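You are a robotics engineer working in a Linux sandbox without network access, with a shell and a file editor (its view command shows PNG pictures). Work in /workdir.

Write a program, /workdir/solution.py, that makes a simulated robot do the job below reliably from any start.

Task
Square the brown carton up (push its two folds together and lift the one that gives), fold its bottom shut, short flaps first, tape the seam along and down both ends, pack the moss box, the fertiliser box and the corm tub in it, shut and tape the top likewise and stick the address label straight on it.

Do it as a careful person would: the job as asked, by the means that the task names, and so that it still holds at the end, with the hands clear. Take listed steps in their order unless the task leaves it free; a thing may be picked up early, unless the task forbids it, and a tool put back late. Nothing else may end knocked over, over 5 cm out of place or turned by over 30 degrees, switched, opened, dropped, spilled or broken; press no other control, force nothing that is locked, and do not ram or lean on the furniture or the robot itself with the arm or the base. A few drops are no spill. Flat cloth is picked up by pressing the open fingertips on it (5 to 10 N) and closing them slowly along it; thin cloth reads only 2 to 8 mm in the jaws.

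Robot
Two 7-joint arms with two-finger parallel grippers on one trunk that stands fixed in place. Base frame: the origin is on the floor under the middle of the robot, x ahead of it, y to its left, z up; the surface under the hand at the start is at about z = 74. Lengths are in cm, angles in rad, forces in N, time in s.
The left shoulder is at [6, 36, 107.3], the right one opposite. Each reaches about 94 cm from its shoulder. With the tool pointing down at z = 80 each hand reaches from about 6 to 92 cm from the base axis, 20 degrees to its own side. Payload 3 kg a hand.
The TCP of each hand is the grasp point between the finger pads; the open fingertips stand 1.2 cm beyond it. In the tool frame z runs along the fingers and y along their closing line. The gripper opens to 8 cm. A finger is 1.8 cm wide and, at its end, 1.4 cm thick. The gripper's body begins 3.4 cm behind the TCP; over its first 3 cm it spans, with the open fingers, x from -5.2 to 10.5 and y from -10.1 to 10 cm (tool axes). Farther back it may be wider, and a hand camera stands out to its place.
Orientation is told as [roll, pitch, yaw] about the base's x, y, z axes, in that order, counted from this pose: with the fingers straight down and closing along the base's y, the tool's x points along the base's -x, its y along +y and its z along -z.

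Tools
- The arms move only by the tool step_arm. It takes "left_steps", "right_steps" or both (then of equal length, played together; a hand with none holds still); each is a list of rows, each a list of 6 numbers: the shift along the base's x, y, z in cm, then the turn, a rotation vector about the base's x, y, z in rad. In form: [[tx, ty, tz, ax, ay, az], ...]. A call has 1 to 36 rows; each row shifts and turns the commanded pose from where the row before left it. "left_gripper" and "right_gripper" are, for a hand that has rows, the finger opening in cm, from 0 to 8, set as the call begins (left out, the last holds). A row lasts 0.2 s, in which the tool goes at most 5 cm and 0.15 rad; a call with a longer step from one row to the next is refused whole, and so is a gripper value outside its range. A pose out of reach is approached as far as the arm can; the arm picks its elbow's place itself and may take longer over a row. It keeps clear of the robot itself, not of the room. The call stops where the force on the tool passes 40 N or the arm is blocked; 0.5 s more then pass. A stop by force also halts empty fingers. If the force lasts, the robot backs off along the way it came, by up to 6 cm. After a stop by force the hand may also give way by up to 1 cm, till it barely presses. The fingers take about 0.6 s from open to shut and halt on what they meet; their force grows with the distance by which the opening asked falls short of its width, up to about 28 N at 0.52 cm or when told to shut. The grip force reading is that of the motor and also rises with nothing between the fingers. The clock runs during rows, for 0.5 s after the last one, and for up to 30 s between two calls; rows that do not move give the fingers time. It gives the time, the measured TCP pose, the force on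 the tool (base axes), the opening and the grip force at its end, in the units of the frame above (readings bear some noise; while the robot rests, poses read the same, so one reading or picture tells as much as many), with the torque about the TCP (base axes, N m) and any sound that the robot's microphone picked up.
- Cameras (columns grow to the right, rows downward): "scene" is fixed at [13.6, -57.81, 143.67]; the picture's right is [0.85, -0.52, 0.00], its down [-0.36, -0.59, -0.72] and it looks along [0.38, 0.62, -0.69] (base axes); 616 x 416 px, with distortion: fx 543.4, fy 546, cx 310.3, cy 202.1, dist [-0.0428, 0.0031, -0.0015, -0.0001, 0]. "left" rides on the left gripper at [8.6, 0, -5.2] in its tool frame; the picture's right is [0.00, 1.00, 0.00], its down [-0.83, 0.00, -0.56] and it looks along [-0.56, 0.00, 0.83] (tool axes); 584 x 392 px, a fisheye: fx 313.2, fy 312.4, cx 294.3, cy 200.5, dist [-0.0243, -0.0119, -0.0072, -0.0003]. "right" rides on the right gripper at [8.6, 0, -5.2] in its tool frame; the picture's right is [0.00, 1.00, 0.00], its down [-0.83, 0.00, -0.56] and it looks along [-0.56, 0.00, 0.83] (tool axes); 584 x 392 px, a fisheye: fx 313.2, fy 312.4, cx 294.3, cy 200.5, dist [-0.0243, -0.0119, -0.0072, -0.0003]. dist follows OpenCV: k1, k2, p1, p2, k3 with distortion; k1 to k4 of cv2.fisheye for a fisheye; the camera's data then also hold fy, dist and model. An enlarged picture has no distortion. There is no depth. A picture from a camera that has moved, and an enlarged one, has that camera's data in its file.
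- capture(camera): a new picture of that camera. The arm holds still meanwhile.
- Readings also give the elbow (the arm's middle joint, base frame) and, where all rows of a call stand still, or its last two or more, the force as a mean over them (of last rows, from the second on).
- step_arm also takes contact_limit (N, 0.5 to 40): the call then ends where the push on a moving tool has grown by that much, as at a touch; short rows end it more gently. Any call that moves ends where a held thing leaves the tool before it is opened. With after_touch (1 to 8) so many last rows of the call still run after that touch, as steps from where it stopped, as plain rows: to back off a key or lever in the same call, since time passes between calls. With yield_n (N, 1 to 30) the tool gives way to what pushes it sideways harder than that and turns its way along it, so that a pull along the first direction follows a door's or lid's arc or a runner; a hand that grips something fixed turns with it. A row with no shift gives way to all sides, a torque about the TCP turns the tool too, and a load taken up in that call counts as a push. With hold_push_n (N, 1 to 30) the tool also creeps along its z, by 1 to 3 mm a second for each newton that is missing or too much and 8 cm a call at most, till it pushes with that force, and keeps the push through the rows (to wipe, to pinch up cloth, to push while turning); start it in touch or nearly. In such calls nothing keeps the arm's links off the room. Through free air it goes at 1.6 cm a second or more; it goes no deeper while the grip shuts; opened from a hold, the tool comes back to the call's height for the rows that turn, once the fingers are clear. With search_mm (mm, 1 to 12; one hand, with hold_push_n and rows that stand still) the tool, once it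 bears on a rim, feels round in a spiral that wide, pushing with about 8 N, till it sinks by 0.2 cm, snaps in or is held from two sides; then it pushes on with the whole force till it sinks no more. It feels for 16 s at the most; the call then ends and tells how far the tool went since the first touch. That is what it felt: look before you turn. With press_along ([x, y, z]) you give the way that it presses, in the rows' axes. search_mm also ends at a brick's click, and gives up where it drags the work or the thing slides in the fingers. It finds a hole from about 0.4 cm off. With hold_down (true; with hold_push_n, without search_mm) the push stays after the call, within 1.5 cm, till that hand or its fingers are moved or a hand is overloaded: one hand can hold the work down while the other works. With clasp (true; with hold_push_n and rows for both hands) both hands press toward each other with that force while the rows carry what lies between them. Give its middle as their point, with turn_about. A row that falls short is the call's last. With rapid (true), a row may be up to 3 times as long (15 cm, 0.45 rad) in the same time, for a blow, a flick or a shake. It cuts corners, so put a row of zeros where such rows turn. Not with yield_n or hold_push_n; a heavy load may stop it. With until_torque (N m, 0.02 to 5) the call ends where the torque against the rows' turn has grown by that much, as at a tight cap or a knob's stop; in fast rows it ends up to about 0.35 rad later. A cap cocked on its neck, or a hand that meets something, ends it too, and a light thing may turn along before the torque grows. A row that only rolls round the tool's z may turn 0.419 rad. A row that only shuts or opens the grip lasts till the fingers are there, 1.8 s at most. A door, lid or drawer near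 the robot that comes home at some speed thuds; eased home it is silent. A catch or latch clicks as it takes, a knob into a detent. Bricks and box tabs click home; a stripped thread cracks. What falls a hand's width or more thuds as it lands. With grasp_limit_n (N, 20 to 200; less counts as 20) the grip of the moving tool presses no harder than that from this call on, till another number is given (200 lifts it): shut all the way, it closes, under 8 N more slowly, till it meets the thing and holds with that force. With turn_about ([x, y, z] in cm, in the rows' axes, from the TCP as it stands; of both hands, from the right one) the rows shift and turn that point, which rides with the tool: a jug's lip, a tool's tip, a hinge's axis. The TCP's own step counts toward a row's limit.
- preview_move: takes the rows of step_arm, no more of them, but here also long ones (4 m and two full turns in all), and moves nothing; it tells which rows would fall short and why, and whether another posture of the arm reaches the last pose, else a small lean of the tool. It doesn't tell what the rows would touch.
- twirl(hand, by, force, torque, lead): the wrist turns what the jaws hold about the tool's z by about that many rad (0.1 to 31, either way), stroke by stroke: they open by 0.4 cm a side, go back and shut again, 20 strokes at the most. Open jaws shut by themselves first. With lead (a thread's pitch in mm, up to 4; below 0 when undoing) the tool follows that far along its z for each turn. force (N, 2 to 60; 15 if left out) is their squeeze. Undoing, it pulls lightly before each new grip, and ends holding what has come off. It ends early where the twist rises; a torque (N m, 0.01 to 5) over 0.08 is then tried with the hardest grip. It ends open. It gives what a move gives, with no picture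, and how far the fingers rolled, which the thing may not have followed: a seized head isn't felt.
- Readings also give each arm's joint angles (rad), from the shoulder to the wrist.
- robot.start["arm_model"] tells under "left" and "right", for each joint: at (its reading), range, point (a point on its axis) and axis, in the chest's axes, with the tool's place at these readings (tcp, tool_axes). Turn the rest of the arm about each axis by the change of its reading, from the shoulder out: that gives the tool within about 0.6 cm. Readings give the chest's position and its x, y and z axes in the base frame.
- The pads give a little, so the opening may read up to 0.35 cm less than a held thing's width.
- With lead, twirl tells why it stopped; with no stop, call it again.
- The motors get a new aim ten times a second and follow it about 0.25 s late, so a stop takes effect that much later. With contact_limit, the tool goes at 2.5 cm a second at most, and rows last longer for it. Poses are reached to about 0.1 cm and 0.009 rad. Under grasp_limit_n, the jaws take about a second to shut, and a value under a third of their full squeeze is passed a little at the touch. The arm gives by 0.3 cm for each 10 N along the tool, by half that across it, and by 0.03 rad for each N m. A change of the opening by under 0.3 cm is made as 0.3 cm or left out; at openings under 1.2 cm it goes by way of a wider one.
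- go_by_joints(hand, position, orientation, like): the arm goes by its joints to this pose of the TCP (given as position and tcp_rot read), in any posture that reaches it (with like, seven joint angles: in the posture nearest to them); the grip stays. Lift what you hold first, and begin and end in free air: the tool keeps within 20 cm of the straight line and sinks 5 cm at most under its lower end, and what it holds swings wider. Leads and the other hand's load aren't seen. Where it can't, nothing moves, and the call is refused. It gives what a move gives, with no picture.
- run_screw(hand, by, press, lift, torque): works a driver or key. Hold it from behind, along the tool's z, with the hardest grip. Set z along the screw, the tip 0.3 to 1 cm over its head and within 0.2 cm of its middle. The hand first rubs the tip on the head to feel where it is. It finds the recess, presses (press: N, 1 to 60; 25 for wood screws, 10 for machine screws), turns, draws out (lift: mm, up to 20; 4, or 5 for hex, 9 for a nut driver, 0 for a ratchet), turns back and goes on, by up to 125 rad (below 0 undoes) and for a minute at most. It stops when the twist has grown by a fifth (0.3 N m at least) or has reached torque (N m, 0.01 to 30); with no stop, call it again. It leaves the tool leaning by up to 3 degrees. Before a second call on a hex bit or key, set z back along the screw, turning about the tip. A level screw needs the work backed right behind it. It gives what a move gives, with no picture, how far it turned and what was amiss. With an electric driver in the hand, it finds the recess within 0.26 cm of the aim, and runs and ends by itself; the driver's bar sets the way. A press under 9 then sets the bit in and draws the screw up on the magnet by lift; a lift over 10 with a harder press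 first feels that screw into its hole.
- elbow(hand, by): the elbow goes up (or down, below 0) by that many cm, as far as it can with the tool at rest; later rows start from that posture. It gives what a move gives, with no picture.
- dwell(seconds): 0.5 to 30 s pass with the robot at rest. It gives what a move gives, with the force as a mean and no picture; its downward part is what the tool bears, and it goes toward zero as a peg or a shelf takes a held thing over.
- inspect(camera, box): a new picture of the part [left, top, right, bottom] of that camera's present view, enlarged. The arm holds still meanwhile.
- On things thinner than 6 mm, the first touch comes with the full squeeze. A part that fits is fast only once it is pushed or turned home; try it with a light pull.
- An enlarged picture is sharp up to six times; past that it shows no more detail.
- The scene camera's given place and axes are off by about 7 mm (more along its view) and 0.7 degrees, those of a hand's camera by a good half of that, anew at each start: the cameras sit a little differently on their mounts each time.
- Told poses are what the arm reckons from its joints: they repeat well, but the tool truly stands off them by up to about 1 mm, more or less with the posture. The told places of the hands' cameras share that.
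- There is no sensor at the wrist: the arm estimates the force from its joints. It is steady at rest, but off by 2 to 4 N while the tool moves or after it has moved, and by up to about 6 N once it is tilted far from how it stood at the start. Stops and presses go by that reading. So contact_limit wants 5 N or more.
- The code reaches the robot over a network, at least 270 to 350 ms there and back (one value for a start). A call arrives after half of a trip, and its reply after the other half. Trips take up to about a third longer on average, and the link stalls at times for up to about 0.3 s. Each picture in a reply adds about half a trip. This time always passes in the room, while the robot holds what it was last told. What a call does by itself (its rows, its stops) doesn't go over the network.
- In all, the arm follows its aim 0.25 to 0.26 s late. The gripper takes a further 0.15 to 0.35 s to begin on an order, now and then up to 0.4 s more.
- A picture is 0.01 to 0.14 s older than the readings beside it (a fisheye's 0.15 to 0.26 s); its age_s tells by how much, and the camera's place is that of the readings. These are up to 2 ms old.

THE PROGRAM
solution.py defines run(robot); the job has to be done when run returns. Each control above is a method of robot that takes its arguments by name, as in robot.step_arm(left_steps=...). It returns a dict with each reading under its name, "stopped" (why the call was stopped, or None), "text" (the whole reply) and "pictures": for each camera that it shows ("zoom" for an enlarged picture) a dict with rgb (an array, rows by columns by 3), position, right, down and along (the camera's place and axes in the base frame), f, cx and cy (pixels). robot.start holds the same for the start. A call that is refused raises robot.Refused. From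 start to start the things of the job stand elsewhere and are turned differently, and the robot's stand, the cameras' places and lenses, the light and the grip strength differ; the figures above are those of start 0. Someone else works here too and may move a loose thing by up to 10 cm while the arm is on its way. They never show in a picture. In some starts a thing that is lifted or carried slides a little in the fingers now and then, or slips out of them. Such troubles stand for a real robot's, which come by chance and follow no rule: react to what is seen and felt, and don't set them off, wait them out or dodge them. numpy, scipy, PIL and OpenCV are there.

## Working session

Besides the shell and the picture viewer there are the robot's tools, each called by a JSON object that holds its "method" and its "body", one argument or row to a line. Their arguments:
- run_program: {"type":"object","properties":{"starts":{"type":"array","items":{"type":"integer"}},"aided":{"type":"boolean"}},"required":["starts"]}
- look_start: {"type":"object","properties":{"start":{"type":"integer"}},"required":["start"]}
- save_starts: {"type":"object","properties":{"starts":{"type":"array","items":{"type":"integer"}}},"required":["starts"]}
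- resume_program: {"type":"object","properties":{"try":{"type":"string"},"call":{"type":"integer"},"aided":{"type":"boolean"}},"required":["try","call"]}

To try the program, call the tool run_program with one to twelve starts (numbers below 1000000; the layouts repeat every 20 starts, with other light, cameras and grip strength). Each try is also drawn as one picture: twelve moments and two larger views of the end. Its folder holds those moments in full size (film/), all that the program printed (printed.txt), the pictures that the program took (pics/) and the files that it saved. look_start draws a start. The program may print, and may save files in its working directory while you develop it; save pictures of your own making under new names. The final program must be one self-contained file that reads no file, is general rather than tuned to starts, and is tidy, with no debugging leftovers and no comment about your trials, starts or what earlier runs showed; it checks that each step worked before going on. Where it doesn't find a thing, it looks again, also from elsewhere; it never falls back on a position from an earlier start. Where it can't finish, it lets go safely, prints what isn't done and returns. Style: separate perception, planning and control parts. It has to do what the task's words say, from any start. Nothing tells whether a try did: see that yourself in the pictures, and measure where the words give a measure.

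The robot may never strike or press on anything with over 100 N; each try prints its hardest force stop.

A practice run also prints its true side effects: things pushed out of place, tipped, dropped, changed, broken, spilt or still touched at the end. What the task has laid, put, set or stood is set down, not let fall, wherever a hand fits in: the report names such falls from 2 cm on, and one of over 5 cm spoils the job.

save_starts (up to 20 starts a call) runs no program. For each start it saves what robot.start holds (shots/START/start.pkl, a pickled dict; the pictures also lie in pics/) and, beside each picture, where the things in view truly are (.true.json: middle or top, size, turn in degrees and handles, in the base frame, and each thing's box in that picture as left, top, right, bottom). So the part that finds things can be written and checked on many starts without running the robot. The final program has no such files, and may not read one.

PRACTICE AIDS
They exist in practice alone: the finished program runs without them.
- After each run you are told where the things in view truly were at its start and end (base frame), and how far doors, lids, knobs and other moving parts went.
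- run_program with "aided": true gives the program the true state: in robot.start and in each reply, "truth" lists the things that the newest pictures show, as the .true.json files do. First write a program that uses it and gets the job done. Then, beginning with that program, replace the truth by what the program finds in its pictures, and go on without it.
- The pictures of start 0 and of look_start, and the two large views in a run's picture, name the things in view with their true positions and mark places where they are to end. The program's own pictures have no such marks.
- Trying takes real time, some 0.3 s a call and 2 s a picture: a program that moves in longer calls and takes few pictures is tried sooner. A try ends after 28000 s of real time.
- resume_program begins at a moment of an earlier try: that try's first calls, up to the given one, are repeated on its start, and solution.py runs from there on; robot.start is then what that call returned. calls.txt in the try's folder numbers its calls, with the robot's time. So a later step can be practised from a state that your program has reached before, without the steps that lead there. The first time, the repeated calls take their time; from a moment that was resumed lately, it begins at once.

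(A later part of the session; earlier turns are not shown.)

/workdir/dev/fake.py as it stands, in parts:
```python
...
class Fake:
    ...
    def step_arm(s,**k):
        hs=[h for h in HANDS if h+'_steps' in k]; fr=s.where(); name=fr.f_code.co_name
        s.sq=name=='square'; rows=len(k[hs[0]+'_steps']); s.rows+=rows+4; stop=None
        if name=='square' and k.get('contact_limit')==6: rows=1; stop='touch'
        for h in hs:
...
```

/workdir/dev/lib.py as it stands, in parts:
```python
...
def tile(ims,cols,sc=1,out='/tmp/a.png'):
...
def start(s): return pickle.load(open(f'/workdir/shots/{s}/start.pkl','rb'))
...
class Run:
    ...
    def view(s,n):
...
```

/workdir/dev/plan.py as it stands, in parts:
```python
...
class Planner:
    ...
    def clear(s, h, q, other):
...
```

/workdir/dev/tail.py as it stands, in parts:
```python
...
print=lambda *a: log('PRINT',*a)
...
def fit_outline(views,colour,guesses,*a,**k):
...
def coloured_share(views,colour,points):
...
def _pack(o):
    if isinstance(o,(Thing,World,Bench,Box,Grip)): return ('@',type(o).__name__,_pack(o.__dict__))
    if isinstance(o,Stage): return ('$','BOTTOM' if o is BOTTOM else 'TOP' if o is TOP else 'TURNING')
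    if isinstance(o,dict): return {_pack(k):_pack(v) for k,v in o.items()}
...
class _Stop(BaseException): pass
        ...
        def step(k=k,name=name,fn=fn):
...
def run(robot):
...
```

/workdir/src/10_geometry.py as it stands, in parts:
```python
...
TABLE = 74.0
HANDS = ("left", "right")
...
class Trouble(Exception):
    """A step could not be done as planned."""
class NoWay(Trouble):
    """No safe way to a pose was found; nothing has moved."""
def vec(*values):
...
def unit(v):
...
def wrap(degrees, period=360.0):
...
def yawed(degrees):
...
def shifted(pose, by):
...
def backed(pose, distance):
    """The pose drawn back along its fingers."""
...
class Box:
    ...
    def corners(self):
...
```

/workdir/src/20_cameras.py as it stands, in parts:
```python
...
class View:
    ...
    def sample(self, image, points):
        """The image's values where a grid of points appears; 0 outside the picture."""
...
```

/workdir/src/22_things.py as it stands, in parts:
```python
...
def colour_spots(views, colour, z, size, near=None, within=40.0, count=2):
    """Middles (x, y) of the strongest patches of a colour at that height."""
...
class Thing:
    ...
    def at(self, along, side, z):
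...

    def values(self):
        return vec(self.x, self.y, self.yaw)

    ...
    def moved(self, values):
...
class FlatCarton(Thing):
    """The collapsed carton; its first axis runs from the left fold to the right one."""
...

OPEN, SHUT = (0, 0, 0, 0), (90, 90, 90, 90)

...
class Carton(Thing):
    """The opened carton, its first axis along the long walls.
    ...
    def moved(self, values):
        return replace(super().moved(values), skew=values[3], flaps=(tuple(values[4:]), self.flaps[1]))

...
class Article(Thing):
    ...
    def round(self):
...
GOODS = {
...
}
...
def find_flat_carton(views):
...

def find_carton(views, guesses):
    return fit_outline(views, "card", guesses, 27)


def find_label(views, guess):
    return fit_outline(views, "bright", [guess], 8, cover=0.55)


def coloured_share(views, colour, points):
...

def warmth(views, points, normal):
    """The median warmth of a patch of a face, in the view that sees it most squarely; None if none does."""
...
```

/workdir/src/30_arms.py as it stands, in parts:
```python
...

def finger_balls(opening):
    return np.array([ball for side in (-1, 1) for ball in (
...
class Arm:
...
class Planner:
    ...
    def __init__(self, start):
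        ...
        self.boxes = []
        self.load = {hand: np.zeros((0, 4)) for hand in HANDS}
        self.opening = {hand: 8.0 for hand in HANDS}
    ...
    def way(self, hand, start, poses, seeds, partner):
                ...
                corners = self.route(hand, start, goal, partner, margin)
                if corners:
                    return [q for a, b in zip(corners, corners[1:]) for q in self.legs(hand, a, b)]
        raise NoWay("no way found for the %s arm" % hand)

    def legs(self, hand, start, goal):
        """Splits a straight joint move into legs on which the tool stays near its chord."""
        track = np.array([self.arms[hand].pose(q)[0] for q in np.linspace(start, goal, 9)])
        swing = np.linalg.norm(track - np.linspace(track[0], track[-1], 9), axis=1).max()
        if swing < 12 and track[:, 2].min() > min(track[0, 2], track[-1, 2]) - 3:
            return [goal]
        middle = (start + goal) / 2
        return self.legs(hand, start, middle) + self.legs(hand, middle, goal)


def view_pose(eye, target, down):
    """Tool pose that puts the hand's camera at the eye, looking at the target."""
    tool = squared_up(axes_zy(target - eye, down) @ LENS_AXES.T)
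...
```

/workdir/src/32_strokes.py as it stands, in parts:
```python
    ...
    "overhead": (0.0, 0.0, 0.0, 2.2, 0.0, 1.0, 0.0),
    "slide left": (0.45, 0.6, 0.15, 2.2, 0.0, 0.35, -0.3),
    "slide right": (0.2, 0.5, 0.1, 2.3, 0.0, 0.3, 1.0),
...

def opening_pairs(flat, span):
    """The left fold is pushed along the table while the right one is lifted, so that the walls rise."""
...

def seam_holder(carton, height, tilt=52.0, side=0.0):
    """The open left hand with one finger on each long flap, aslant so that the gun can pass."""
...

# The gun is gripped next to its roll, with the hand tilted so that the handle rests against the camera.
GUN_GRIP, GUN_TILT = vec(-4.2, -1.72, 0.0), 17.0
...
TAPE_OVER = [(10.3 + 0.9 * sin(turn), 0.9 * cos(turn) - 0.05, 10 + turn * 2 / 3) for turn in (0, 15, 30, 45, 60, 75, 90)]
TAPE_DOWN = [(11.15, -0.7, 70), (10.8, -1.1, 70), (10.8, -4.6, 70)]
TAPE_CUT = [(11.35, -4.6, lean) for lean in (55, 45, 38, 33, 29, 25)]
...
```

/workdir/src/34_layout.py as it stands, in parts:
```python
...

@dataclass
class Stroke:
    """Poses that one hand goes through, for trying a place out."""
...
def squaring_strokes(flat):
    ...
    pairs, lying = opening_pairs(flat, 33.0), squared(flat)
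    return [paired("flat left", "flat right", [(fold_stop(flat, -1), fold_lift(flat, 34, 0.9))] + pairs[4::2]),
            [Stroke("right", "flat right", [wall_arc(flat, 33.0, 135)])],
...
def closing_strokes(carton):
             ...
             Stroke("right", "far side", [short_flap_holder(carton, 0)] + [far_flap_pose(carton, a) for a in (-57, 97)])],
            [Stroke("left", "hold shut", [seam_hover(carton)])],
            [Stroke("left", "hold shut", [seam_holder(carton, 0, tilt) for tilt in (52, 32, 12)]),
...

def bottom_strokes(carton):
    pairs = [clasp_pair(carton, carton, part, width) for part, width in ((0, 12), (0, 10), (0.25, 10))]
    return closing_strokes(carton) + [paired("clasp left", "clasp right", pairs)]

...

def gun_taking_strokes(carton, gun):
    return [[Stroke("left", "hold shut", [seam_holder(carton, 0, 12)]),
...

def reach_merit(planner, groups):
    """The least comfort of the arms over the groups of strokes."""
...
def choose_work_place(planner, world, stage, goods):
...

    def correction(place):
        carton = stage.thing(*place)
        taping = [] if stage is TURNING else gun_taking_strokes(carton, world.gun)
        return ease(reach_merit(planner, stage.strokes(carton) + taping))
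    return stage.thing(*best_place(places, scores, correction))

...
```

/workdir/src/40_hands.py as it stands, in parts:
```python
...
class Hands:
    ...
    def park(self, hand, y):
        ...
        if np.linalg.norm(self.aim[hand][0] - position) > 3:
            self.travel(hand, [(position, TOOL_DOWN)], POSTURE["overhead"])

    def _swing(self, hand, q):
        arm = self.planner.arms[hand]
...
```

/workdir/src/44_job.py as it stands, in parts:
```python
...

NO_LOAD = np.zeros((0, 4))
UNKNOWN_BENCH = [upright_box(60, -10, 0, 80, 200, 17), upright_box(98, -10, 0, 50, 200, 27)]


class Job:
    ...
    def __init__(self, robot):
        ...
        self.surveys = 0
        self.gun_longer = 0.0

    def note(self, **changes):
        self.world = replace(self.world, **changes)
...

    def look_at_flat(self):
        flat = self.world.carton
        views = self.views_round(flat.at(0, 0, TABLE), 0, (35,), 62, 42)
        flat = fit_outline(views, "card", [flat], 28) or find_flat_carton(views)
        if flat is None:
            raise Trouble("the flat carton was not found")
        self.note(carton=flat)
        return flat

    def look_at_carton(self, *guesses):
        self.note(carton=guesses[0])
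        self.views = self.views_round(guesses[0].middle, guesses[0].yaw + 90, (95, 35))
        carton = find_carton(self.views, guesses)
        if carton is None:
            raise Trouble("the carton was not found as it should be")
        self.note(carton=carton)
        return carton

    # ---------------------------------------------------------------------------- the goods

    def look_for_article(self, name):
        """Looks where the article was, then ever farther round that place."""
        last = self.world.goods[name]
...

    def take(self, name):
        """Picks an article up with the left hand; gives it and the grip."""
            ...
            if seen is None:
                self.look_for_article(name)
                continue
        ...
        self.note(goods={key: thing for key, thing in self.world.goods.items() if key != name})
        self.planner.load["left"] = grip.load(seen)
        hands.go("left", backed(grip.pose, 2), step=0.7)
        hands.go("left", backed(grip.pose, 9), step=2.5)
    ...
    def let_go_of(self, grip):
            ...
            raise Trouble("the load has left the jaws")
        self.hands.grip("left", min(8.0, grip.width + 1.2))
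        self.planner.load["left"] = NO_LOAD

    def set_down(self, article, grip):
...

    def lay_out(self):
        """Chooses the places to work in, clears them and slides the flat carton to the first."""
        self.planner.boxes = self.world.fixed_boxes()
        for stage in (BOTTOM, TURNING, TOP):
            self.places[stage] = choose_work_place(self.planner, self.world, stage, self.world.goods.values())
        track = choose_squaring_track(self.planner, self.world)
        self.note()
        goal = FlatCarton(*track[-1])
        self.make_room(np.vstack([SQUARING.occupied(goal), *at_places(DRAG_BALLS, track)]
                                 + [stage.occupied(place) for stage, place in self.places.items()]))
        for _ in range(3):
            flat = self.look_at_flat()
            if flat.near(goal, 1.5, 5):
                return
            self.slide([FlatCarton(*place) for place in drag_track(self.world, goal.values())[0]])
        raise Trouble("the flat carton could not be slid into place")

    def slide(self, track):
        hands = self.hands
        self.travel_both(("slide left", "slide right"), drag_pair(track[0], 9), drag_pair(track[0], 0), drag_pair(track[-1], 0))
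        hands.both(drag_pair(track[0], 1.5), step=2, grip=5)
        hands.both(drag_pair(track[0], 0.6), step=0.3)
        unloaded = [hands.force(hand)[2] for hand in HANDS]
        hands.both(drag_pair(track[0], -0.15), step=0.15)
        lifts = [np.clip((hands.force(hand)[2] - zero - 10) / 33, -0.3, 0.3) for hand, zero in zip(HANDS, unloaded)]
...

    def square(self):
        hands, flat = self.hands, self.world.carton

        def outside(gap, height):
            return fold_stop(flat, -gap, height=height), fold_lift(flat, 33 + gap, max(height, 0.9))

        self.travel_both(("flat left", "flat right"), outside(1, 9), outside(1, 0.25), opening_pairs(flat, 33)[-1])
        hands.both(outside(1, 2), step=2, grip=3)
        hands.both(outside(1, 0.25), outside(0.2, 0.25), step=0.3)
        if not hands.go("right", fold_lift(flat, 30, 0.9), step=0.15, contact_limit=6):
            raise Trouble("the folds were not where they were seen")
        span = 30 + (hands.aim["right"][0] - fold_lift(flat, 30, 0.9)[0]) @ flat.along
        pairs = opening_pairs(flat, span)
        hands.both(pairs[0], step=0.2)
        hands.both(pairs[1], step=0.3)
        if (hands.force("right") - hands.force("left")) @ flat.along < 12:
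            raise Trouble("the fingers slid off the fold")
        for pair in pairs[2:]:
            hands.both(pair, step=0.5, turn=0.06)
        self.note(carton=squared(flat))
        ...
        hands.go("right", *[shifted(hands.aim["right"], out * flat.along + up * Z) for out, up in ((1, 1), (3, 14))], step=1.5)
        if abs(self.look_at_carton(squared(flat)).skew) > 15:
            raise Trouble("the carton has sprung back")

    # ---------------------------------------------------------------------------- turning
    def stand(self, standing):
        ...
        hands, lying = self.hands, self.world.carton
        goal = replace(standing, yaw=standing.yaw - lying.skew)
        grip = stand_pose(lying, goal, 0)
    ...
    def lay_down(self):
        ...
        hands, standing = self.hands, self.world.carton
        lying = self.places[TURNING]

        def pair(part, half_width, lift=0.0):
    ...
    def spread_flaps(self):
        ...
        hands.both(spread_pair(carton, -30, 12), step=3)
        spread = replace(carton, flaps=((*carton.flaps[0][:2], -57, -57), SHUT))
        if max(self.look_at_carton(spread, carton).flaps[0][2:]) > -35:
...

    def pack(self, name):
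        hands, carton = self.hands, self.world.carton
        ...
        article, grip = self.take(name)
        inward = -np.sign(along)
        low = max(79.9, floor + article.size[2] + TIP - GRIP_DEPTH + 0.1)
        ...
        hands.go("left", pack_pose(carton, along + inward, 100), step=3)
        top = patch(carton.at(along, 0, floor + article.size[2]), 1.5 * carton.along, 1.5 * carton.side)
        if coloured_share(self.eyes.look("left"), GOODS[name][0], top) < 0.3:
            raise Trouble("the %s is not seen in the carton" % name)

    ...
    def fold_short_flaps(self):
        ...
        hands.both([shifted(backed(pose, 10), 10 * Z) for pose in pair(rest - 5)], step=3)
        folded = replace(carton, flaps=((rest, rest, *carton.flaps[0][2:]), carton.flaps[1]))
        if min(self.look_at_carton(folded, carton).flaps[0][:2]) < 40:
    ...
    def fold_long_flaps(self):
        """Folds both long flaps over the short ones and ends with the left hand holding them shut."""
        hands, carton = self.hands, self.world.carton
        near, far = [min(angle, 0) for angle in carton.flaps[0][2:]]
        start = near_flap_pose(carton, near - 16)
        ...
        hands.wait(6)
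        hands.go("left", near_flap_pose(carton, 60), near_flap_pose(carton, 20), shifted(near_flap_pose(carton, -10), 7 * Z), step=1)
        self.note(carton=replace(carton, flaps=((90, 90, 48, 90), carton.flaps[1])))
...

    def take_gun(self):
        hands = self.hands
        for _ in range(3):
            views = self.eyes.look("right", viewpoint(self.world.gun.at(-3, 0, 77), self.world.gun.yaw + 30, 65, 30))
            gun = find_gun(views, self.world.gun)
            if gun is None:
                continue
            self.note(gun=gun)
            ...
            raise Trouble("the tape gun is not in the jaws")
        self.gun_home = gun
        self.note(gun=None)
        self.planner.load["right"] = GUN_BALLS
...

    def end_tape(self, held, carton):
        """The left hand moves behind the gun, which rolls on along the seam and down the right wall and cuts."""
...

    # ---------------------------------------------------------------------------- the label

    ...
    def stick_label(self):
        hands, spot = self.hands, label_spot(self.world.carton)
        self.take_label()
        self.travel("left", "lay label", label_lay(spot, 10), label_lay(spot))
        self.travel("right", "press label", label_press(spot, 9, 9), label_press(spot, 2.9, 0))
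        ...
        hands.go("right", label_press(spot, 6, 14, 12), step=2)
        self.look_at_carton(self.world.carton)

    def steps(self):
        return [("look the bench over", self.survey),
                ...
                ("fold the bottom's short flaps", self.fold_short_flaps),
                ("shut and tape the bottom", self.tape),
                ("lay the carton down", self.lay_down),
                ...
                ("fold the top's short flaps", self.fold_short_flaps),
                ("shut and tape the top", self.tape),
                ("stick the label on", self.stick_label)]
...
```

```bash
cd /workdir; cp -r src /tmp/src_073; python3 - <<'EOF'
def sub(p,a,b,n=1):
    s=open(p).read(); assert s.count(a)>=1,(p,a); open(p,'w').write(s.replace(a,b) if n==0 else s.replace(a,b,n))
def between(p,a,b,new):
    s=open(p).read(); i=s.index(a); j=s.index(b,i) if b else len(s); open(p,'w').write(s[:i]+new+s[j:])

p='src/32_strokes.py'
between(p,'def seam_holder','# The gun is gripped','''def seam_holder(carton, height, end=1, side=0.0):
    """The open left hand with one finger on each long flap, near the right (1) or left (-1) end; it leans off the gun."""
    return leaning(seam_point(carton, 5 * end, height, side), yawed(35 * end) @ carton.side, 52, -EDGE, camera_up=False)


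def holder_change(carton):
    """The left hand's way from the right end to where it waits beside the left end."""
    return [seam_holder(carton, 2.5, 1, -5), seam_holder(carton, 6, 0.7, -11), seam_holder(carton, 6, -1, -11)]


''')
sub(p,'''    "slide left"''','''    "parked left": (0.0, 0.0, 0.0, 2.2, 0.0, 1.0, 0.0),
    "parked right": (0.9, -0.45, -1.3, 2.4, -0.4, 1.2, -0.3),
    "slide left"''')
sub(p,'''TAPE_DOWN = [(11.15, -0.7, 70), (10.8, -1.1, 70), (10.8, -4.6, 70)]''','''TAPE_DOWN = [(11.15, -0.7, 70), (10.7, -1.1, 70), (10.7, -4.6, 70)]''')

p='src/30_arms.py'
between(p,'            if corners:','def view_pose','''            if corners:
                    return [q for a, b in zip(corners, corners[1:]) for q in self.legs(hand, a, b, partner)]
        raise NoWay("no way found for the %s arm" % hand)

    def legs(self, hand, start, goal, partner):
        """Splits a straight joint move into legs that leave the robot no cause or room for a detour of its own."""
        postures = np.linspace(start, goal, 9)
        track = np.array([self.arms[hand].pose(q)[0] for q in postures])
        swing = np.linalg.norm(track - np.linspace(track[0], track[-1], 9), axis=1).max()
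        ample = min(self.body_gap(self.balls(hand, q), partner) for q in postures[1:-1]) > 4
        if swing < 12 and track[:, 2].min() > min(track[0, 2], track[-1, 2]) - 3 and (ample or np.abs(goal - start).max() < 0.4):
            return [goal]
        return self.legs(hand, start, postures[4], partner) + self.legs(hand, postures[4], goal, partner)


''')

p='src/40_hands.py'
sub(p,'POSTURE["overhead"])\n\n    def _swing','''POSTURE["parked " + hand])

    def withdraw(self, hand):
        """Gently takes the hand off whatever it touches and lifts it, as far as that goes."""
        for back, up in ((2.5, 1), (3, 6), (0, 10)):
            self.aim[hand] = self.pose(hand)
            if self.aim[hand][0][2] < 104:
                with suppress(Trouble):
                    self.go(hand, shifted(backed(self.aim[hand], back), up * Z), step=0.5, contact_limit=20)

    def _swing''')

p='src/34_layout.py'
between(p,'            [Stroke("left", "hold shut", [seam_hover','\n\ndef bottom_strokes','''            [Stroke("left", "hold shut", [seam_holder(carton, 9)])],
            [Stroke("left", "hold shut", [seam_holder(carton, 0), *holder_change(carton)]),
             Stroke("right", "tape", tape[0], GUN_BALLS)],
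            [Stroke("left", "hold shut", [seam_holder(carton, 0, -1)]), Stroke("right", "tape", tape[1], GUN_BALLS)]]
''')
between(p,'def gun_taking_strokes','def reach_merit','')
sub(p,'''    def correction(place):
        carton = stage.thing(*place)
        taping = [] if stage is TURNING else gun_taking_strokes(carton, world.gun)
        return ease(reach_merit(planner, stage.strokes(carton) + taping))
''','''    def correction(place):
        return ease(reach_merit(planner, stage.strokes(stage.thing(*place))))
''')

p='src/22_things.py'
between(p,'def warmth','@dataclass\nclass Bench','''def warmth(view, points, normal):
    """The median warmth of a patch of a face; nan if the view does not show it."""
    seen = view.sample(view.free, points) > 0.9
    if unit(view.place - points[0, 0]) @ normal < 0.15 or seen.mean() < 0.5:
        return np.nan
    return np.median(view.sample(view.tints, points)[..., 0][seen])


def untaped_parts(carton, views):
    """Where the shut upper end lacks its tape, which is more orange than the card beside it unless it glares."""
    top, width = carton.middle + 4.8 * Z, 0.8 * carton.side
    spots = [("the seam", top + along * carton.along, carton.along, Z) for along in (-8, -4, 0, 4, 8)]
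    spots += [("the %s end" % hand, top - Carton.LONG * inward - 2.5 * Z, 0.4 * Z, -inward)
              for hand, inward in zip(HANDS, inwards(carton))]
    bare = set()
    for name, centre, length, normal in spots:
        tape, card = [vec(*[warmth(view, patch(centre + side * carton.side, length, width), normal) for view in views])
                      for side in (0, 4.8)]
        if (tape < card + 0.08).any() and not (tape > card + 0.08).any():
            bare.add(name)
    return sorted(bare)


''')
sub(p,'''def find_carton(views, guesses):
    return fit_outline(views, "card", guesses, 27)
''','''def find_carton(views, guesses):
    """The carton in one of the guessed states, where it is guessed or else at a patch of card nearby."""
    found = fit_outline(views, "card", guesses, 27)
    for x, y in [] if found or not views else colour_spots(views, "card", TABLE + 6, 12, guesses[0].values(), 16.0, 1):
        found = fit_outline(views, "card", [replace(guess, x=x, y=y, yaw=guess.yaw + turn)
                                            for guess in guesses for turn in (-25, 0, 25)], 27)
    return found
''')
sub(p,'OPEN, SHUT = (0, 0, 0, 0), (90, 90, 90, 90)','OPEN, CREASED, SHUT = (0, 0, 0, 0), (90, 90, 48, 48), (90, 90, 90, 90)')
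sub(p,'''    def values(self):
        return vec(self.x, self.y, self.yaw, self.skew,''','''    def with_flaps(self, *angles):
        """The same with the first end's flaps at these angles."""
        return replace(self, flaps=(angles, self.flaps[1]))

    def values(self):
        return vec(self.x, self.y, self.yaw, self.skew,''')
sub(p,"return replace(super().moved(values), skew=values[3], flaps=(tuple(values[4:]), self.flaps[1]))","return replace(super().moved(values), skew=values[3]).with_flaps(*values[4:])")

p='src/44_job.py'
between(p,'        hands.go("left", near_flap_pose(carton, 60)','    def take_gun','''        hands.both(*[(near_flap_pose(carton, angle), far_flap_pose(carton, angle)) for angle in (70, 45, 20)], step=0.7)
        hands.both((shifted(near_flap_pose(carton, -10), 7 * Z), shifted(far_flap_pose(carton, 0), 12 * Z)), step=1.5)
        if min(self.look_at_carton(carton.with_flaps(*CREASED), carton).flaps[0][2:]) < 36:
            raise Trouble("the long flaps have sprung back")

    # ---------------------------------------------------------------------------- taping

    def hold_shut(self, carton):
        """The left hand presses both long flaps down at once."""
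        hands = self.hands
        self.travel("left", "hold shut", seam_holder(carton, 9), seam_holder(carton, 0))
        hands.go("left", seam_holder(carton, 5), step=1.5, grip=8)
        hands.go("left", seam_holder(carton, 0.6), step=0.3)
        hands.go("left", seam_holder(carton, -0.9), step=0.2)
        self.note(carton=carton.with_flaps(*SHUT))

''')
between(p,'    def end_tape','    # ---------------------------------------------------------------------------- the label','''    def finish_tape(self, carton):
        """Rolls the gun down the right wall, pressing harder each time, till tape is heard to come off the roll."""
        for deeper in (0, 0.45, 0.9):
            self.roll(carton, TAPE_DOWN[:1], step=0.6)
            self.hands.sounds.clear()
            self.roll(carton, [(along - deeper, *rest) for along, *rest in TAPE_DOWN[1:]], step=0.3)
            if "rip" in self.hands.sounds:
                return

    def end_tape(self, carton):
        """The left hand moves behind the gun, which rolls on along the seam and down the right wall and cuts."""
        hands = self.hands
        hands.go("left", seam_holder(carton, 2), step=0.6)
        hands.go("left", *holder_change(carton), step=2, turn=0.1)
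        self.roll(carton, TAPE_ALONG[1:], step=0.6)
        hands.go("left", seam_holder(carton, 2, -1), step=1.5)
        hands.go("left", seam_holder(carton, -0.8, -1), step=0.3)
        self.roll(carton, TAPE_OVER, step=0.3, turn=0.04)
        self.finish_tape(carton)
        hands.sounds.clear()
        for station in TAPE_CUT:
            self.roll(carton, [station], step=0.5, turn=0.04)
            if "snap" in hands.sounds:
                break
        self.roll(carton, TAPE_AWAY, step=0.6)
        hands.go("left", seam_holder(carton, 2, -1), seam_holder(carton, 10, -1, -6), step=1.5)
        if "snap" not in hands.sounds:
            print("The tape was not heard to be cut.")

    def tape(self):
        carton = self.world.carton
        self.take_gun()
        self.travel("right", "overhead", (vec(52, carton.y - 36, 112), self.hands.aim["right"][1]))
        self.hold_shut(carton)
        self.start_tape(carton)
        self.end_tape(carton)
        self.park("left")
        self.put_gun_back()
        bare = untaped_parts(self.look_at_carton(self.world.carton, carton), self.views)
        if bare:
            raise Trouble("there is no tape on " + " and ".join(bare))

''')
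sub(p,'''                ("shut and tape the bottom", self.tape),''','''                ("fold the bottom's long flaps", self.fold_long_flaps),
                ("tape the bottom", self.tape),''')
sub(p,'''                ("shut and tape the top", self.tape),''','''                ("fold the top's long flaps", self.fold_long_flaps),
                ("tape the top", self.tape),''')
sub(p,'"""Folds both long flaps over the short ones and ends with the left hand holding them shut."""','"""Folds both long flaps over the short ones and creases them, so that they stay half shut."""')
sub(p,'folded = replace(carton, flaps=((rest, rest, *carton.flaps[0][2:]), carton.flaps[1]))','folded = carton.with_flaps(rest, rest, *carton.flaps[0][2:])')
sub(p,'spread = replace(carton, flaps=((*carton.flaps[0][:2], -57, -57), SHUT))','spread = carton.with_flaps(*carton.flaps[0][:2], -57, -57)')
EOF
sed -n 1,30p src/10_geometry.py; sed -n '/^def dry/,$p' dev/fake.py; sed -n '/^def steps/,$p' dev/tail.py; cat build
```

```text
"""Make up a carton, pack it, tape it shut and label it with a two-armed robot.

The file has four parts: geometry, perception, planning and control.
Lengths are in cm and angles in degrees unless a name says otherwise.
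A pose is a pair (position, rotation matrix) in the base frame.
"""
import math
from dataclasses import dataclass, field, replace
from functools import partial

import cv2
import numpy as np
from scipy.optimize import least_squares
from scipy.spatial.transform import Rotation

# ======================================================================================
# Geometry
# ======================================================================================

X, Y, Z = np.eye(3)
TABLE = 74.0
HANDS = ("left", "right")
TOOL_DOWN = np.diag([-1.0, 1.0, -1.0])
LENS = np.array([8.6, 0.0, -5.2])
LENS_AXES = np.array([[0.0, -0.8272, -0.562], [1.0, 0.0, 0.0], [0.0, -0.562, 0.8272]])


class Trouble(Exception):
    """A step could not be done as planned."""

def dry(s):
    global untaped_parts,find_world,fit_outline,find_gun,coloured_share
    untaped_parts=lambda *a:[]; W=WORLDS[s]; find_world=lambda v:W
    fit_outline=lambda v,c,g,*a,**k:g[0] if v else None; find_gun=lambda v,near:near; coloured_share=lambda *a:1.0
    r=Fake(start(s)); job=r.job=Job(r); o='%d:'%s; t0=time.time()
    for name,step in job.steps():
        try:
            step()
            if name=='make room': draw(s,W,job); o+=' '.join(str(p.values()[:3].round()) for p in job.places.values())
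        except Exception as e:
            o+=' FAIL %s: %s @%s'%(name,repr(e),[(f.name,f.lineno) for f in traceback.extract_tb(e.__traceback__)][1:5])
            if isinstance(e,NoWay):
                tb=e.__traceback__
                while tb.tb_next: tb=tb.tb_next
                L=tb.tb_frame.f_locals; P=job.planner; h=L['hand']; o+='\n   goal %s start gap %.1f'%(L['poses'][0][0],P.gap(h,L['start'],L['partner']))
                for q in P.postures(h,L['poses'],L['seeds'],L['partner'])[:2] or [P.arms[h].solve(L['poses'][0],L['seeds'][0])]:
                    if q is not None: b=P.balls(h,q); o+='\n   q%s body %.1f boxes %s merit %.1f\n'%(q,P.body_gap(b,L['partner']),np.array([gap_to_boxes(b[9:],[x]) for x in P.boxes]).round(),P.follow(h,L['poses'],q,L['partner'])[1])
            break
    o+=' calls %d robot %.0fs cpu %.0fs '%(r.n,r.rows*.2,time.time()-t0)+' '.join('%s/%s %.1f@%d'%(*k,*v) for k,v in r.worst.items())
    return o
if __name__=='__main__':
    ss=[int(a) for a in sys.argv[1:]] or SS
    del find_mounts,table_tints; exec(open('/workdir/src/20_cameras.py').read())
    WORLDS={s:world_of(s) for s in ss}; find_mounts=lambda s:None; table_tints=lambda s:None
    with mp.Pool(2) as p:
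        for o in p.map(dry,ss,1): print(o)
def steps(job):
    _JOB.append(job); out=[]; first=0
    if RESUME:
        st=_unpack(pickle.loads(base64.b64decode(RESUME))); first=st['k']; _D.n=st['n']
        job.__dict__.update(st['job']); job.eyes.mounts,job.eyes.tables=st['eyes']; job.planner.__init__(st['start']); job.note()
    for k,(name,fn) in enumerate(_steps(job)):
        def step(k=k,name=name,fn=fn):
            if k>LAST: raise _Stop
            _D.stage=name; log('STEP',k,name,'call',_D.n,'t=%.0f'%job.hands.reading['t'])
            if k and not os.path.exists('state%d.pkl'%k): pickle.dump(_pack(dict(k=k,n=_D.n,start=_JOB[1],eyes=(job.eyes.mounts,job.eyes.tables),job={a:b for a,b in job.__dict__.items() if a not in('hands','planner','eyes','views')})),open('state%d.pkl'%k,'wb'))
            try: fn()
            except Trouble as e:
                if STRICT: log('TROUBLE',k,e); raise _Stop
                raise
            if k==1: log('  PLACES',[_f(p.values()[:3]) for p in job.places.values()])
        if k>=first: out.append((name,step))
    _JOB.append(st['start'] if RESUME else {k:job.hands.robot.start[k] for k in('arm_model','chest position','chest axes')})
    return [('exp',lambda:exp(job))] if 'exp' in globals() else out
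Job.steps=steps
_run=run
def run(robot):
    if RESUME: robot.start.update(pickle.loads(base64.b64decode(RESUME))['start'])
    try: _run(_Proxy(robot)); log('END')
    except _Stop: log('END (limit)')
    except Exception: log('CRASH',traceback.format_exc()[-700:])
    for sh in _D.shots:
        cv2.imwrite('s%d.png'%sh['n'],sh['picture']['rgb'][:,:,::-1]); sh['picture']={k:v for k,v in sh['picture'].items() if k!='rgb'}
    pickle.dump(dict(shots=_D.shots,fits=_D.fits,eyes=(_JOB[0].eyes.mounts,_JOB[0].eyes.tables)),open('data.pkl','wb'))
#!/usr/bin/env python3
"""./build final | ./build [last step] [run dir, step to resume from]"""
import glob,sys,base64,pickle,os
s='\n\n'.join(open(f).read().strip()+'\n' for f in sorted(glob.glob('/workdir/src/*.py')))
a=sys.argv[1:]
if a[:1]!=['final']:
    res=None
    if len(a)>1:
        raw=open('/workdir/runs/%s/state%s.pkl'%(a[1],a[2]),'rb').read(); res=base64.b64encode(raw).decode(); print('call',pickle.loads(raw)['n'])
    s+='\nPEEK=%r\nPEEK_THINGS=%r\nJOB_LINE=%d'%(os.environ.get('PEEK','').split(),[x for x in os.environ.get('THINGS','').split(',') if x],s[:s.index('# Control: the job')].count('\n')-1)
    s+='\nSTRICT=%r'%bool(os.environ.get('STRICT'))
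    s+='\nLAST=%s\nRESUME=%r\n'%(a[0] if a else 99,res)+open('/workdir/dev/tail.py').read()
if os.environ.get('EXP'): s+='\n'+open(os.environ['EXP']).read()
open('/workdir/solution.py','w').write(s)
compile(s,'solution.py','exec')
import subprocess
os.makedirs('/tmp/smoke',exist_ok=True)
subprocess.run(['python3','-c',"""
import runpy,pickle
class Done(BaseException): pass
class R:
    class Refused(Exception): pass
    start=pickle.load(open('/workdir/shots/0/start.pkl','rb'))
    def __getattr__(s,n):
        def f(**k): raise Done
        return f
try: runpy.run_path('/workdir/solution.py')['run'](R()); print('SMOKE: no call', open('log.txt').read()[-600:])
except Done: print('smoke ok')
"""],cwd='/tmp/smoke')
```

```bash
cd /workdir; cat > /tmp/ed.py <<'EOF'
def sub(p,a,b,n=1):
    p='/workdir/'+p; s=open(p).read(); assert s.count(a)>=1,(p,a); open(p,'w').write(s.replace(a,b) if n==0 else s.replace(a,b,n))
def between(p,a,b,new):
    p='/workdir/'+p; s=open(p).read(); i=s.index(a); j=s.index(b,i) if b else len(s); open(p,'w').write(s[:i]+new+s[j:])
G,C,T,A,S,L,H,J=['src/%s.py'%n for n in '10_geometry 20_cameras 22_things 30_arms 32_strokes 34_layout 40_hands 44_job'.split()]
EOF
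cp /tmp/ed.py dev/ed.py; python3 - <<'EOF'
exec(open('/workdir/dev/ed.py').read())
sub(G,'import math\n','import math\nfrom contextlib import suppress\n')
sub(J,'''        self.gun_longer = 0.0

    def note''','''        self.views = []
        self.states = []
        self.held = self.lost = self.gun_home = None
        self.gun_longer = 0.0

    def note''')
between(J,'    def look_at_flat','    # ---------------------------------------------------------------------------- the goods','''    def look_at_flat(self):
        flat = self.world.carton
        for azimuths, distance in (((35,), 42), ((10, 70), 48)):
            views = self.views_round(flat.at(0, 0, TABLE), 0, azimuths, 62, distance)
            seen = fit_outline(views, "card", [flat], 28) or find_flat_carton(views)
            if seen:
                self.note(carton=seen)
                return seen
        raise Trouble("the flat carton was not found")

    def look_at_carton(self, *guesses):
        """Finds the carton in one of the guessed states; till then the hands keep clear of the first."""
        self.note(carton=guesses[0])
        for azimuths, distance in (((95, 35), 38), ((70, 10), 45)):
            self.views = self.views_round(guesses[0].middle, guesses[0].yaw + 90, azimuths, distance=distance)
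            seen = find_carton(self.views, guesses)
            if seen:
                self.note(carton=seen)
                return seen
        raise Trouble("the carton was not found as it should be")

''')
between(J,'    def look_for_article','    def take(self','''    def look_for_article(self, last):
        """Looks where the article was, then ever farther round that place."""
        for offset, azimuth in ((0 * X, -20), (-8 * X + 8 * Y, 20), (8 * X - 8 * Y, -40), (-10 * X - 10 * Y, 0)):
            views = self.eyes.look("left", viewpoint(last.at(0, 0, TABLE) + offset, azimuth, 62, 40))
            seen = views and find_article(views, last.name, any_way=True, near=last.values(), within=25.0)
            if seen:
                self.note(goods={**self.world.goods, last.name: seen})
                return
        raise Trouble("the %s was not found" % last.name)

''')
sub(J,'self.look_for_article(name)','self.look_for_article(article)')
sub(J,'''        self.planner.load["left"] = grip.load(seen)
''','''        self.held, self.planner.load["left"] = (seen, grip), grip.load(seen)
''')
sub(J,'''        self.hands.grip("left", min(8.0, grip.width + 1.2))
        self.planner.load["left"] = NO_LOAD
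''','''        self.hands.grip("left", min(8.0, grip.width + 1.2))
        self.held, self.planner.load["left"] = None, NO_LOAD
''')
between(J,'    def lay_out','    def slide','''    def lay_out(self):
        """Chooses the places to work in and clears them."""
        self.planner.boxes = self.world.fixed_boxes()
        for stage in (BOTTOM, TURNING, TOP):
            self.places[stage] = choose_work_place(self.planner, self.world, stage, self.world.goods.values())
        track = choose_squaring_track(self.planner, self.world)
        self.places[SQUARING] = FlatCarton(*track[-1])
        self.note()
        self.make_room(np.vstack([*at_places(DRAG_BALLS, track)] + [stage.occupied(place) for stage, place in self.places.items()]))

    def place_flat(self):
        goal = self.places[SQUARING]
        for _ in range(3):
            flat = self.look_at_flat()
            if flat.near(goal, 1.5, 5):
                return flat
            self.slide([FlatCarton(*place) for place in drag_track(self.world, goal.values())[0]])
        raise Trouble("the flat carton could not be slid into place")

    def still_there(self, flat):
        seen = fit_outline(self.eyes.look("left") + self.eyes.look("right"), "card", [flat], 28, whole=0.1)
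        return seen is not None and seen.near(flat, 1.0, 4)

''')
sub(J,'''drag_pair(track[-1], 0))
        hands.both(drag_pair(track[0], 1.5)''','''drag_pair(track[-1], 0))
        if not self.still_there(track[0]):
            return
        hands.both(drag_pair(track[0], 1.5)''')
between(J,'    def square(self)','        if not hands.go("right", fold_lift(flat, 30','''    def square(self):
        if isinstance(self.world.carton, FlatCarton):
            for _ in range(3):
                flat = self.place_flat()
                self.travel_both(("flat left", "flat right"), fold_pair(flat, 1, 9), fold_pair(flat, 1, 0.25),
                                 opening_pairs(flat, 33)[-1])
                if self.still_there(flat):
                    break
            self.states = [squared(flat), flat]
            self.open_out(flat)
        if abs(self.world.carton.skew) > 15:
            raise Trouble("the carton has sprung back")

    def open_out(self, flat):
        """Pushes the folds together, lifts the right one and swings the walls past square, since they spring back."""
        hands = self.hands
        hands.both(fold_pair(flat, 1, 2), step=2, grip=3)
        hands.both(fold_pair(flat, 1, 0.25), fold_pair(flat, 0.2, 0.25), step=0.3)
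''')
sub(J,'''        if abs(self.look_at_carton(squared(flat)).skew) > 15:
            raise Trouble("the carton has sprung back")
''','''        self.look_at_carton(squared(flat))
''')
sub(S,'def opening_pairs','''def fold_pair(flat, gap, height):
    """Both hands so far outside the folds."""
    return fold_stop(flat, -gap, height=height), fold_lift(flat, 33 + gap, max(height, 0.9))


def opening_pairs''')
sub(L,'[(fold_stop(flat, -1), fold_lift(flat, 34, 0.9))]','[fold_pair(flat, 1, 0.25)]')
sub(J,'''        goal = replace(standing, yaw''','''        if lying.stance != "lying":
            return
        self.states = [standing, replace(standing, x=lying.x, y=lying.y), lying]
        goal = replace(standing, yaw''')
sub(J,'''        lying = self.places[TURNING]
''','''        if standing.stance == "lying":
            return
        lying = self.places[TURNING]
        self.states = [standing, lying, replace(lying, x=standing.x, y=standing.y)]
''')
between(J,'    def pack(self','        inward = ','''    def is_packed(self, name):
        """Whether the article's colour shows inside the carton, from over its own half or the other one."""
        carton, (along, floor) = self.world.carton, PACKING[name]
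        inside = patch(carton.at(0, 0, floor + 3), 9 * carton.along, 5.5 * carton.side)
        for half, posture in sorted(((3, "pack, camera left"), (-3, "pack, camera right")), key=lambda way: -way[0] * along):
            self.travel("left", posture, pack_pose(carton, half, 100))
            if coloured_share(self.eyes.look("left"), GOODS[name][0], inside) > 0.03:
                return True
        return False

    def pack(self, name):
        if name not in self.world.goods:
            return
        hands, carton = self.hands, self.world.carton
        along, floor = PACKING[name]
        article, grip = self.take(name)
''')
between(J,'        top = patch(carton.at(along','            raise Trouble("the %s is not seen','''        if not self.is_packed(name):
            self.lost = replace(article, x=carton.x, y=carton.y)
''')
sub(J,'''        near, far = [min(angle, 0)''','''        if min(carton.flaps[0][2:]) > 36:
            return
        self.states = [carton, carton.with_flaps(90, 90, CREASED[2], carton.flaps[0][3]), carton.with_flaps(*CREASED)]
        near, far = [min(angle, 0)''')
between(J,'    def take_gun','            if gun is None','''    def take_gun(self):
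        hands = self.hands
        for turn, distance in ((30, 30), (-10, 38), (30, 30), (60, 44)):
            views = self.eyes.look("right", viewpoint(self.world.gun.at(-3, 0, 77), self.world.gun.yaw + turn, 65, distance))
            gun = views and find_gun(views, self.world.gun)
''')
sub(J,'            if gun is None:\n                continue','            if not gun:\n                continue')
sub(J,'self.gun_home = gun\n','self.gun_home = self.gun_home or gun\n')
sub(J,'''        carton = self.world.carton
        self.take_gun()
''','''        carton = self.world.carton
        if carton.flaps[0] == SHUT and not untaped_parts(carton, self.views):
            return
        self.states = [carton.with_flaps(*CREASED), carton.with_flaps(*SHUT)]
        self.take_gun()
''')
between(J,'        bare = untaped_parts(self.look','    # ---------------------------------------------------------------------------- the label','''        carton = self.look_at_carton(*self.states[::-1])
        bare = untaped_parts(carton, self.views) if min(carton.flaps[0]) > 80 else ["the seam"]
        if bare:
            raise Trouble("there is no tape on " + " and ".join(bare))

''')
sub(J,'''        self.take_label()
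        self.travel("left", "lay''','''        if self.planner.load["left"] is not LABEL_BALLS:
            self.take_label()
        self.travel("left", "lay''')
between(J,'        self.look_at_carton(self.world.carton)\n\n    def steps','    def steps','''        carton = self.look_at_carton(self.world.carton)
        label = find_label(self.views, label_spot(carton))
        if label is None:
            raise Trouble("the label is not seen on the carton")
        if abs(wrap(label.yaw - carton.yaw, 180)) > 8:
            print("The label is not straight.")

    # ---------------------------------------------------------------------------- after trouble

    def free_right_hand(self):
        if self.world and self.world.gun is None:
            if abs(self.hands.opening("right") - 2.2) < 0.6:
                self.put_gun_back()
            else:
                x, y, _ = self.hands.aim["right"][0]
                self.planner.load["right"] = NO_LOAD
                self.note(gun=replace(self.gun_home, x=x, y=y))

    def free_left_hand(self):
        if self.held:
            article, grip = self.held
            if self.hands.opening("left") > grip.width - 0.6:
                self.set_down(article, grip)
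            else:
                x, y, _ = self.hands.aim["left"][0]
                self.lost, self.held, self.planner.load["left"] = replace(article, x=x, y=y), None, NO_LOAD

    def get_clear(self):
        """Takes the hands off the work and puts down what they hold, as far as that goes."""
        for hand, free in (("right", self.free_right_hand), ("left", self.free_left_hand)):
            self.hands.aim[hand] = self.hands.pose(hand)
            with suppress(Trouble):
                if len(self.planner.load[hand]) == 0 and self.hands.opening(hand) < 2.4:
                    self.hands.grip(hand, 3)
            self.hands.withdraw(hand)
            with suppress(Trouble):
                free()

    def take_stock(self):
        """Finds the carton in one of the states that the step may have left it in, and whatever was dropped."""
        self.free_right_hand()
        self.free_left_hand()
        if self.states and isinstance(self.states[0], Carton):
            self.look_at_carton(*self.states)
        if self.lost:
            packing = isinstance(self.world.carton, Carton)
            if not (packing and self.is_packed(self.lost.name)):
                self.look_for_article(self.lost)
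            self.lost = None

    def attempt(self, name, step, tries=4):
        """Runs the step till it has worked; tells whether it has."""
        self.states = [self.world.carton] if self.world else []
        for count in range(tries):
            try:
                if count:
                    self.take_stock()
                step()
                return True
            except Trouble as trouble:
                print("Trouble while trying to %s: %s." % (name, trouble))
                self.get_clear()
        return False

    def leave(self):
        """Ends with open hands that are clear of everything."""
        for hand in HANDS if self.world else ():
            with suppress(Trouble):
                self.park(hand)
                if self.planner.load[hand] is NO_LOAD:
                    self.hands.grip(hand, 8)

''')
between(J,'def run(robot)','','''def run(robot):
    job = Job(robot)
    steps = job.steps()
    while steps and job.attempt(*steps[0]):
        steps.pop(0)
    job.leave()
    print("Not done: %s." % "; ".join(name for name, _ in steps) if steps else "The job is done.")
''')
sub(J,'NO_LOAD = np.zeros((0, 4))\n','')
sub(A,'def finger_balls','NO_LOAD = np.zeros((0, 4))\n\n\ndef finger_balls')
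sub(A,']])\n\n\nNO_LOAD',']])\nNO_LOAD')
sub(A,'{hand: np.zeros((0, 4)) for hand in HANDS}','{hand: NO_LOAD for hand in HANDS}')
sub(J,'len(self.planner.load[hand]) == 0 and','self.planner.load[hand] is NO_LOAD and')
between('dev/tail.py','    prof=[]','    r=_unt','''    prof=[]
    def D(p,q,n): return np.nanmax([-1]+[warmth(v,p,n)-warmth(v,q,n) for v in views])
    for inw in inwards(c):
        top=c.middle+4.8*Z-Carton.LONG*inw; W=lambda d,s:patch(top-d*Z+s*c.side,0.1*Z,0.5*c.side)
        prof.append('%.1f'%(0.25*sum(D(W(d,0),W(d,4.8),-inw)>0.09 for d in np.arange(0.125,8,0.25))))
    W=lambda a,s:patch(c.middle+4.8*Z+a*c.along+s*c.side,0.5*c.along,0.05*c.side)
    mid=['%.1f'%np.mean([s for s in np.arange(-5,5,0.2) if D(W(a,s),W(a,5.8),Z)>0.15] or [9]) for a in(-8,8)]
''')
sub('dev/tail.py',"job.__dict__.update(st['job']);","job.__dict__.update(st['job']); job.held=job.lost=None;")
sub('dev/tail.py',"not in('hands','planner','eyes','views')","not in('hands','planner','eyes','views','states')")
sub('dev/tail.py',"'BOTTOM' if o is BOTTOM else","'SQUARING' if o is SQUARING else 'BOTTOM' if o is BOTTOM else")
sub('dev/fake.py',"s.sq=name=='square'","s.sq=name=='open_out'")
sub('dev/fake.py',"if name=='square' and","if name=='open_out' and")
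sub('dev/fake.py',"    untaped_parts=lambda *a:[];","    Job.still_there=lambda *a:True; untaped_parts=lambda *a:[];")
EOF
grep -n "class NoWay" -A2 src/10_geometry.py; OMP_NUM_THREADS=1 python3 dev/fake.py 2>&1 | cut -c1-520
```

```text
33:class NoWay(Trouble):
34-    """No safe way to a pose was found; nothing has moved."""
35-
0:[ 51. -14. -91.] [ 42. -14. -91.] [ 51. -14. -91.] [ 44. -14. -86.] calls 467 robot 1098s cpu 15s fold_long_flaps/arms40-44 1.2@376 end_tape/rooml 0.5@481 end_tape/IKl -9.0@491 put_gun_back/fixedr 1.5@428 take_label/fixedl 0.4@523 stick_label/arms48-48 -1.7@538
1:[ 50. -20. -91.] [ 51. -20. -91.] [ 51. -20. -91.] [ 48. -26. -91.] calls 493 robot 1164s cpu 18s fold_long_flaps/arms40-44 1.2@376 end_tape/rooml 0.5@481 end_tape/IKl -9.0@491 take_label/fixedl 0.4@523 stick_label/arms48-48 -1.7@538
2:[ 48. -14. -91.] [  52.  -16. -101.] [ 46. -14. -96.] [ 42. -14. -86.] calls 491 robot 1156s cpu 21s fold_long_flaps/arms40-44 1.2@376 end_tape/rooml 0.6@481 end_tape/IKl -9.0@491 take/rooml 0.6@111 take_label/fixedl 0.4@523 stick_label/arms48-48 -1.7@538
8:[ 51.  -9. -91.] [ 48.  -9. -81.] [ 50.  -9. -91.] [ 46.  -9. -91.] FAIL tape the bottom: NoWay('no way found for the right arm') @[('tape', 503), ('start_tape', 453), ('travel', 28), ('travel', 94)]
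   goal [ 51.26   6.   115.54] start gap 5.6 calls 175 robot 385s cpu 16s slide/roomr 1.4@178 fold_long_flaps/arms40-44 1.2@376
13:[ 51. -19. -86.] [ 51. -19. -86.] [ 51. -21. -91.] [ 51. -21. -86.] calls 488 robot 1149s cpu 20s fold_long_flaps/arms40-44 1.2@376 end_tape/rooml 0.5@482 take/fixedl 1.5@112 end_tape/IKl -9.0@491 take_label/fixedl 0.4@523 stick_label/arms48-48 -1.7@538
14:[ 48. -21. -91.] [ 36. -18. -81.] [ 44. -22. -91.] [ 36. -18. -76.] FAIL stand it bottom up: NoWay('no way found for the left arm') @[('stand_on_flaps', 250), ('stand', 237), ('travel', 28), ('travel', 94)]
   goal [ 20.08 -15.43  93.85] start gap 12.7
   q[ 0.95  0.45  0.71  2.08 -1.22  1.54 -0.61] body -4.4 boxes [49. 42. 32. 30. 38. 37. 36. 36. 46. 11.  7. 16. 19.  6. 19. 26. 26. 19. 31. 46. 27.] merit -4.4
 calls 109 robot 228s cpu 14s slide/fixedr 0.2@184 slide/roomr 1.2@186
17:[ 51.  -9. -91.] [ 38.  -9. -91.] [ 51.  -8. -91.] [ 40. -11. -96.] FAIL tape the bottom: NoWay('no way found for the right arm') @[('tape', 503), ('start_tape', 453), ('travel', 28), ('travel', 94)]
   goal [ 51.26   5.94 115.54] start gap 5.6 calls 165 robot 372s cpu 12s fold_long_flaps/arms40-44 1.2@376
19:[ 51. -15. -91.] [ 45. -10. -86.] [ 51. -15. -91.] [ 44. -15. -96.] calls 476 robot 1113s cpu 20s fold_long_flaps/arms40-44 1.2@376 end_tape/rooml 0.5@482 end_tape/IKl -9.0@491 take/fixedl 0.7@114 take_label/fixedl 0.4@523 stick_label/arms48-48 -1.7@538
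```

```bash
cd /workdir; cat > /tmp/t5.py <<'EOF'
exec(open('/workdir/dev/lib.py').read())
P=Planner(start(5))
for y in(-22,-15,-8):
  for x in (44,52):
    c=Carton(x,y,-91,'on flaps'); o='%d %d:'%(x,y)
    for turn in(35,20,0):
        ps=[seam_holder(c,9),seam_holder(c,0),seam_holder(c,6,1,-11)]+[leaning(seam_point(c,-5,h,s),yawed(turn)@c.side,52,-EDGE,False) for h,s in((6,-11),(0,0))]
        tr,m=P.follow('left',ps,vec(*POSTURE['hold shut'])); o+=' t%d m%.1f %s'%(turn,m,tr and turn==35 and tr[3].round(1))
    print(o)
tile([cv2.imread('/tmp/lay%d.png'%s)[:,:,::-1] for s in(14,17)],2)
EOF
python3 /tmp/t5.py
```

```text
44 -22: t35 m-3.9 [ 2.4  1.3 -1.4  1.8  0.4  1.2  1.5] t20 m-3.9 False t0 m-3.9 False
52 -22: t35 m2.6 [ 2.2  1.2 -1.4  1.8  0.3  1.1  1.5] t20 m2.6 False t0 m2.6 False
44 -15: t35 m-0.5 [ 2.6  1.2 -1.5  2.1  0.3  1.   1.5] t20 m-0.5 False t0 m-0.5 False
52 -15: t35 m3.9 [ 2.4  1.2 -1.4  2.   0.3  0.9  1.5] t20 m3.9 False t0 m3.8 False
44 -8: t35 m0.7 [ 2.7  1.1 -1.5  2.4  0.3  0.9  1.5] t20 m-99.0 None t0 m-99.0 None
52 -8: t35 m3.6 [ 2.5  1.1 -1.5  2.3  0.3  0.8  1.4] t20 m2.8 False t0 m2.7 False
```

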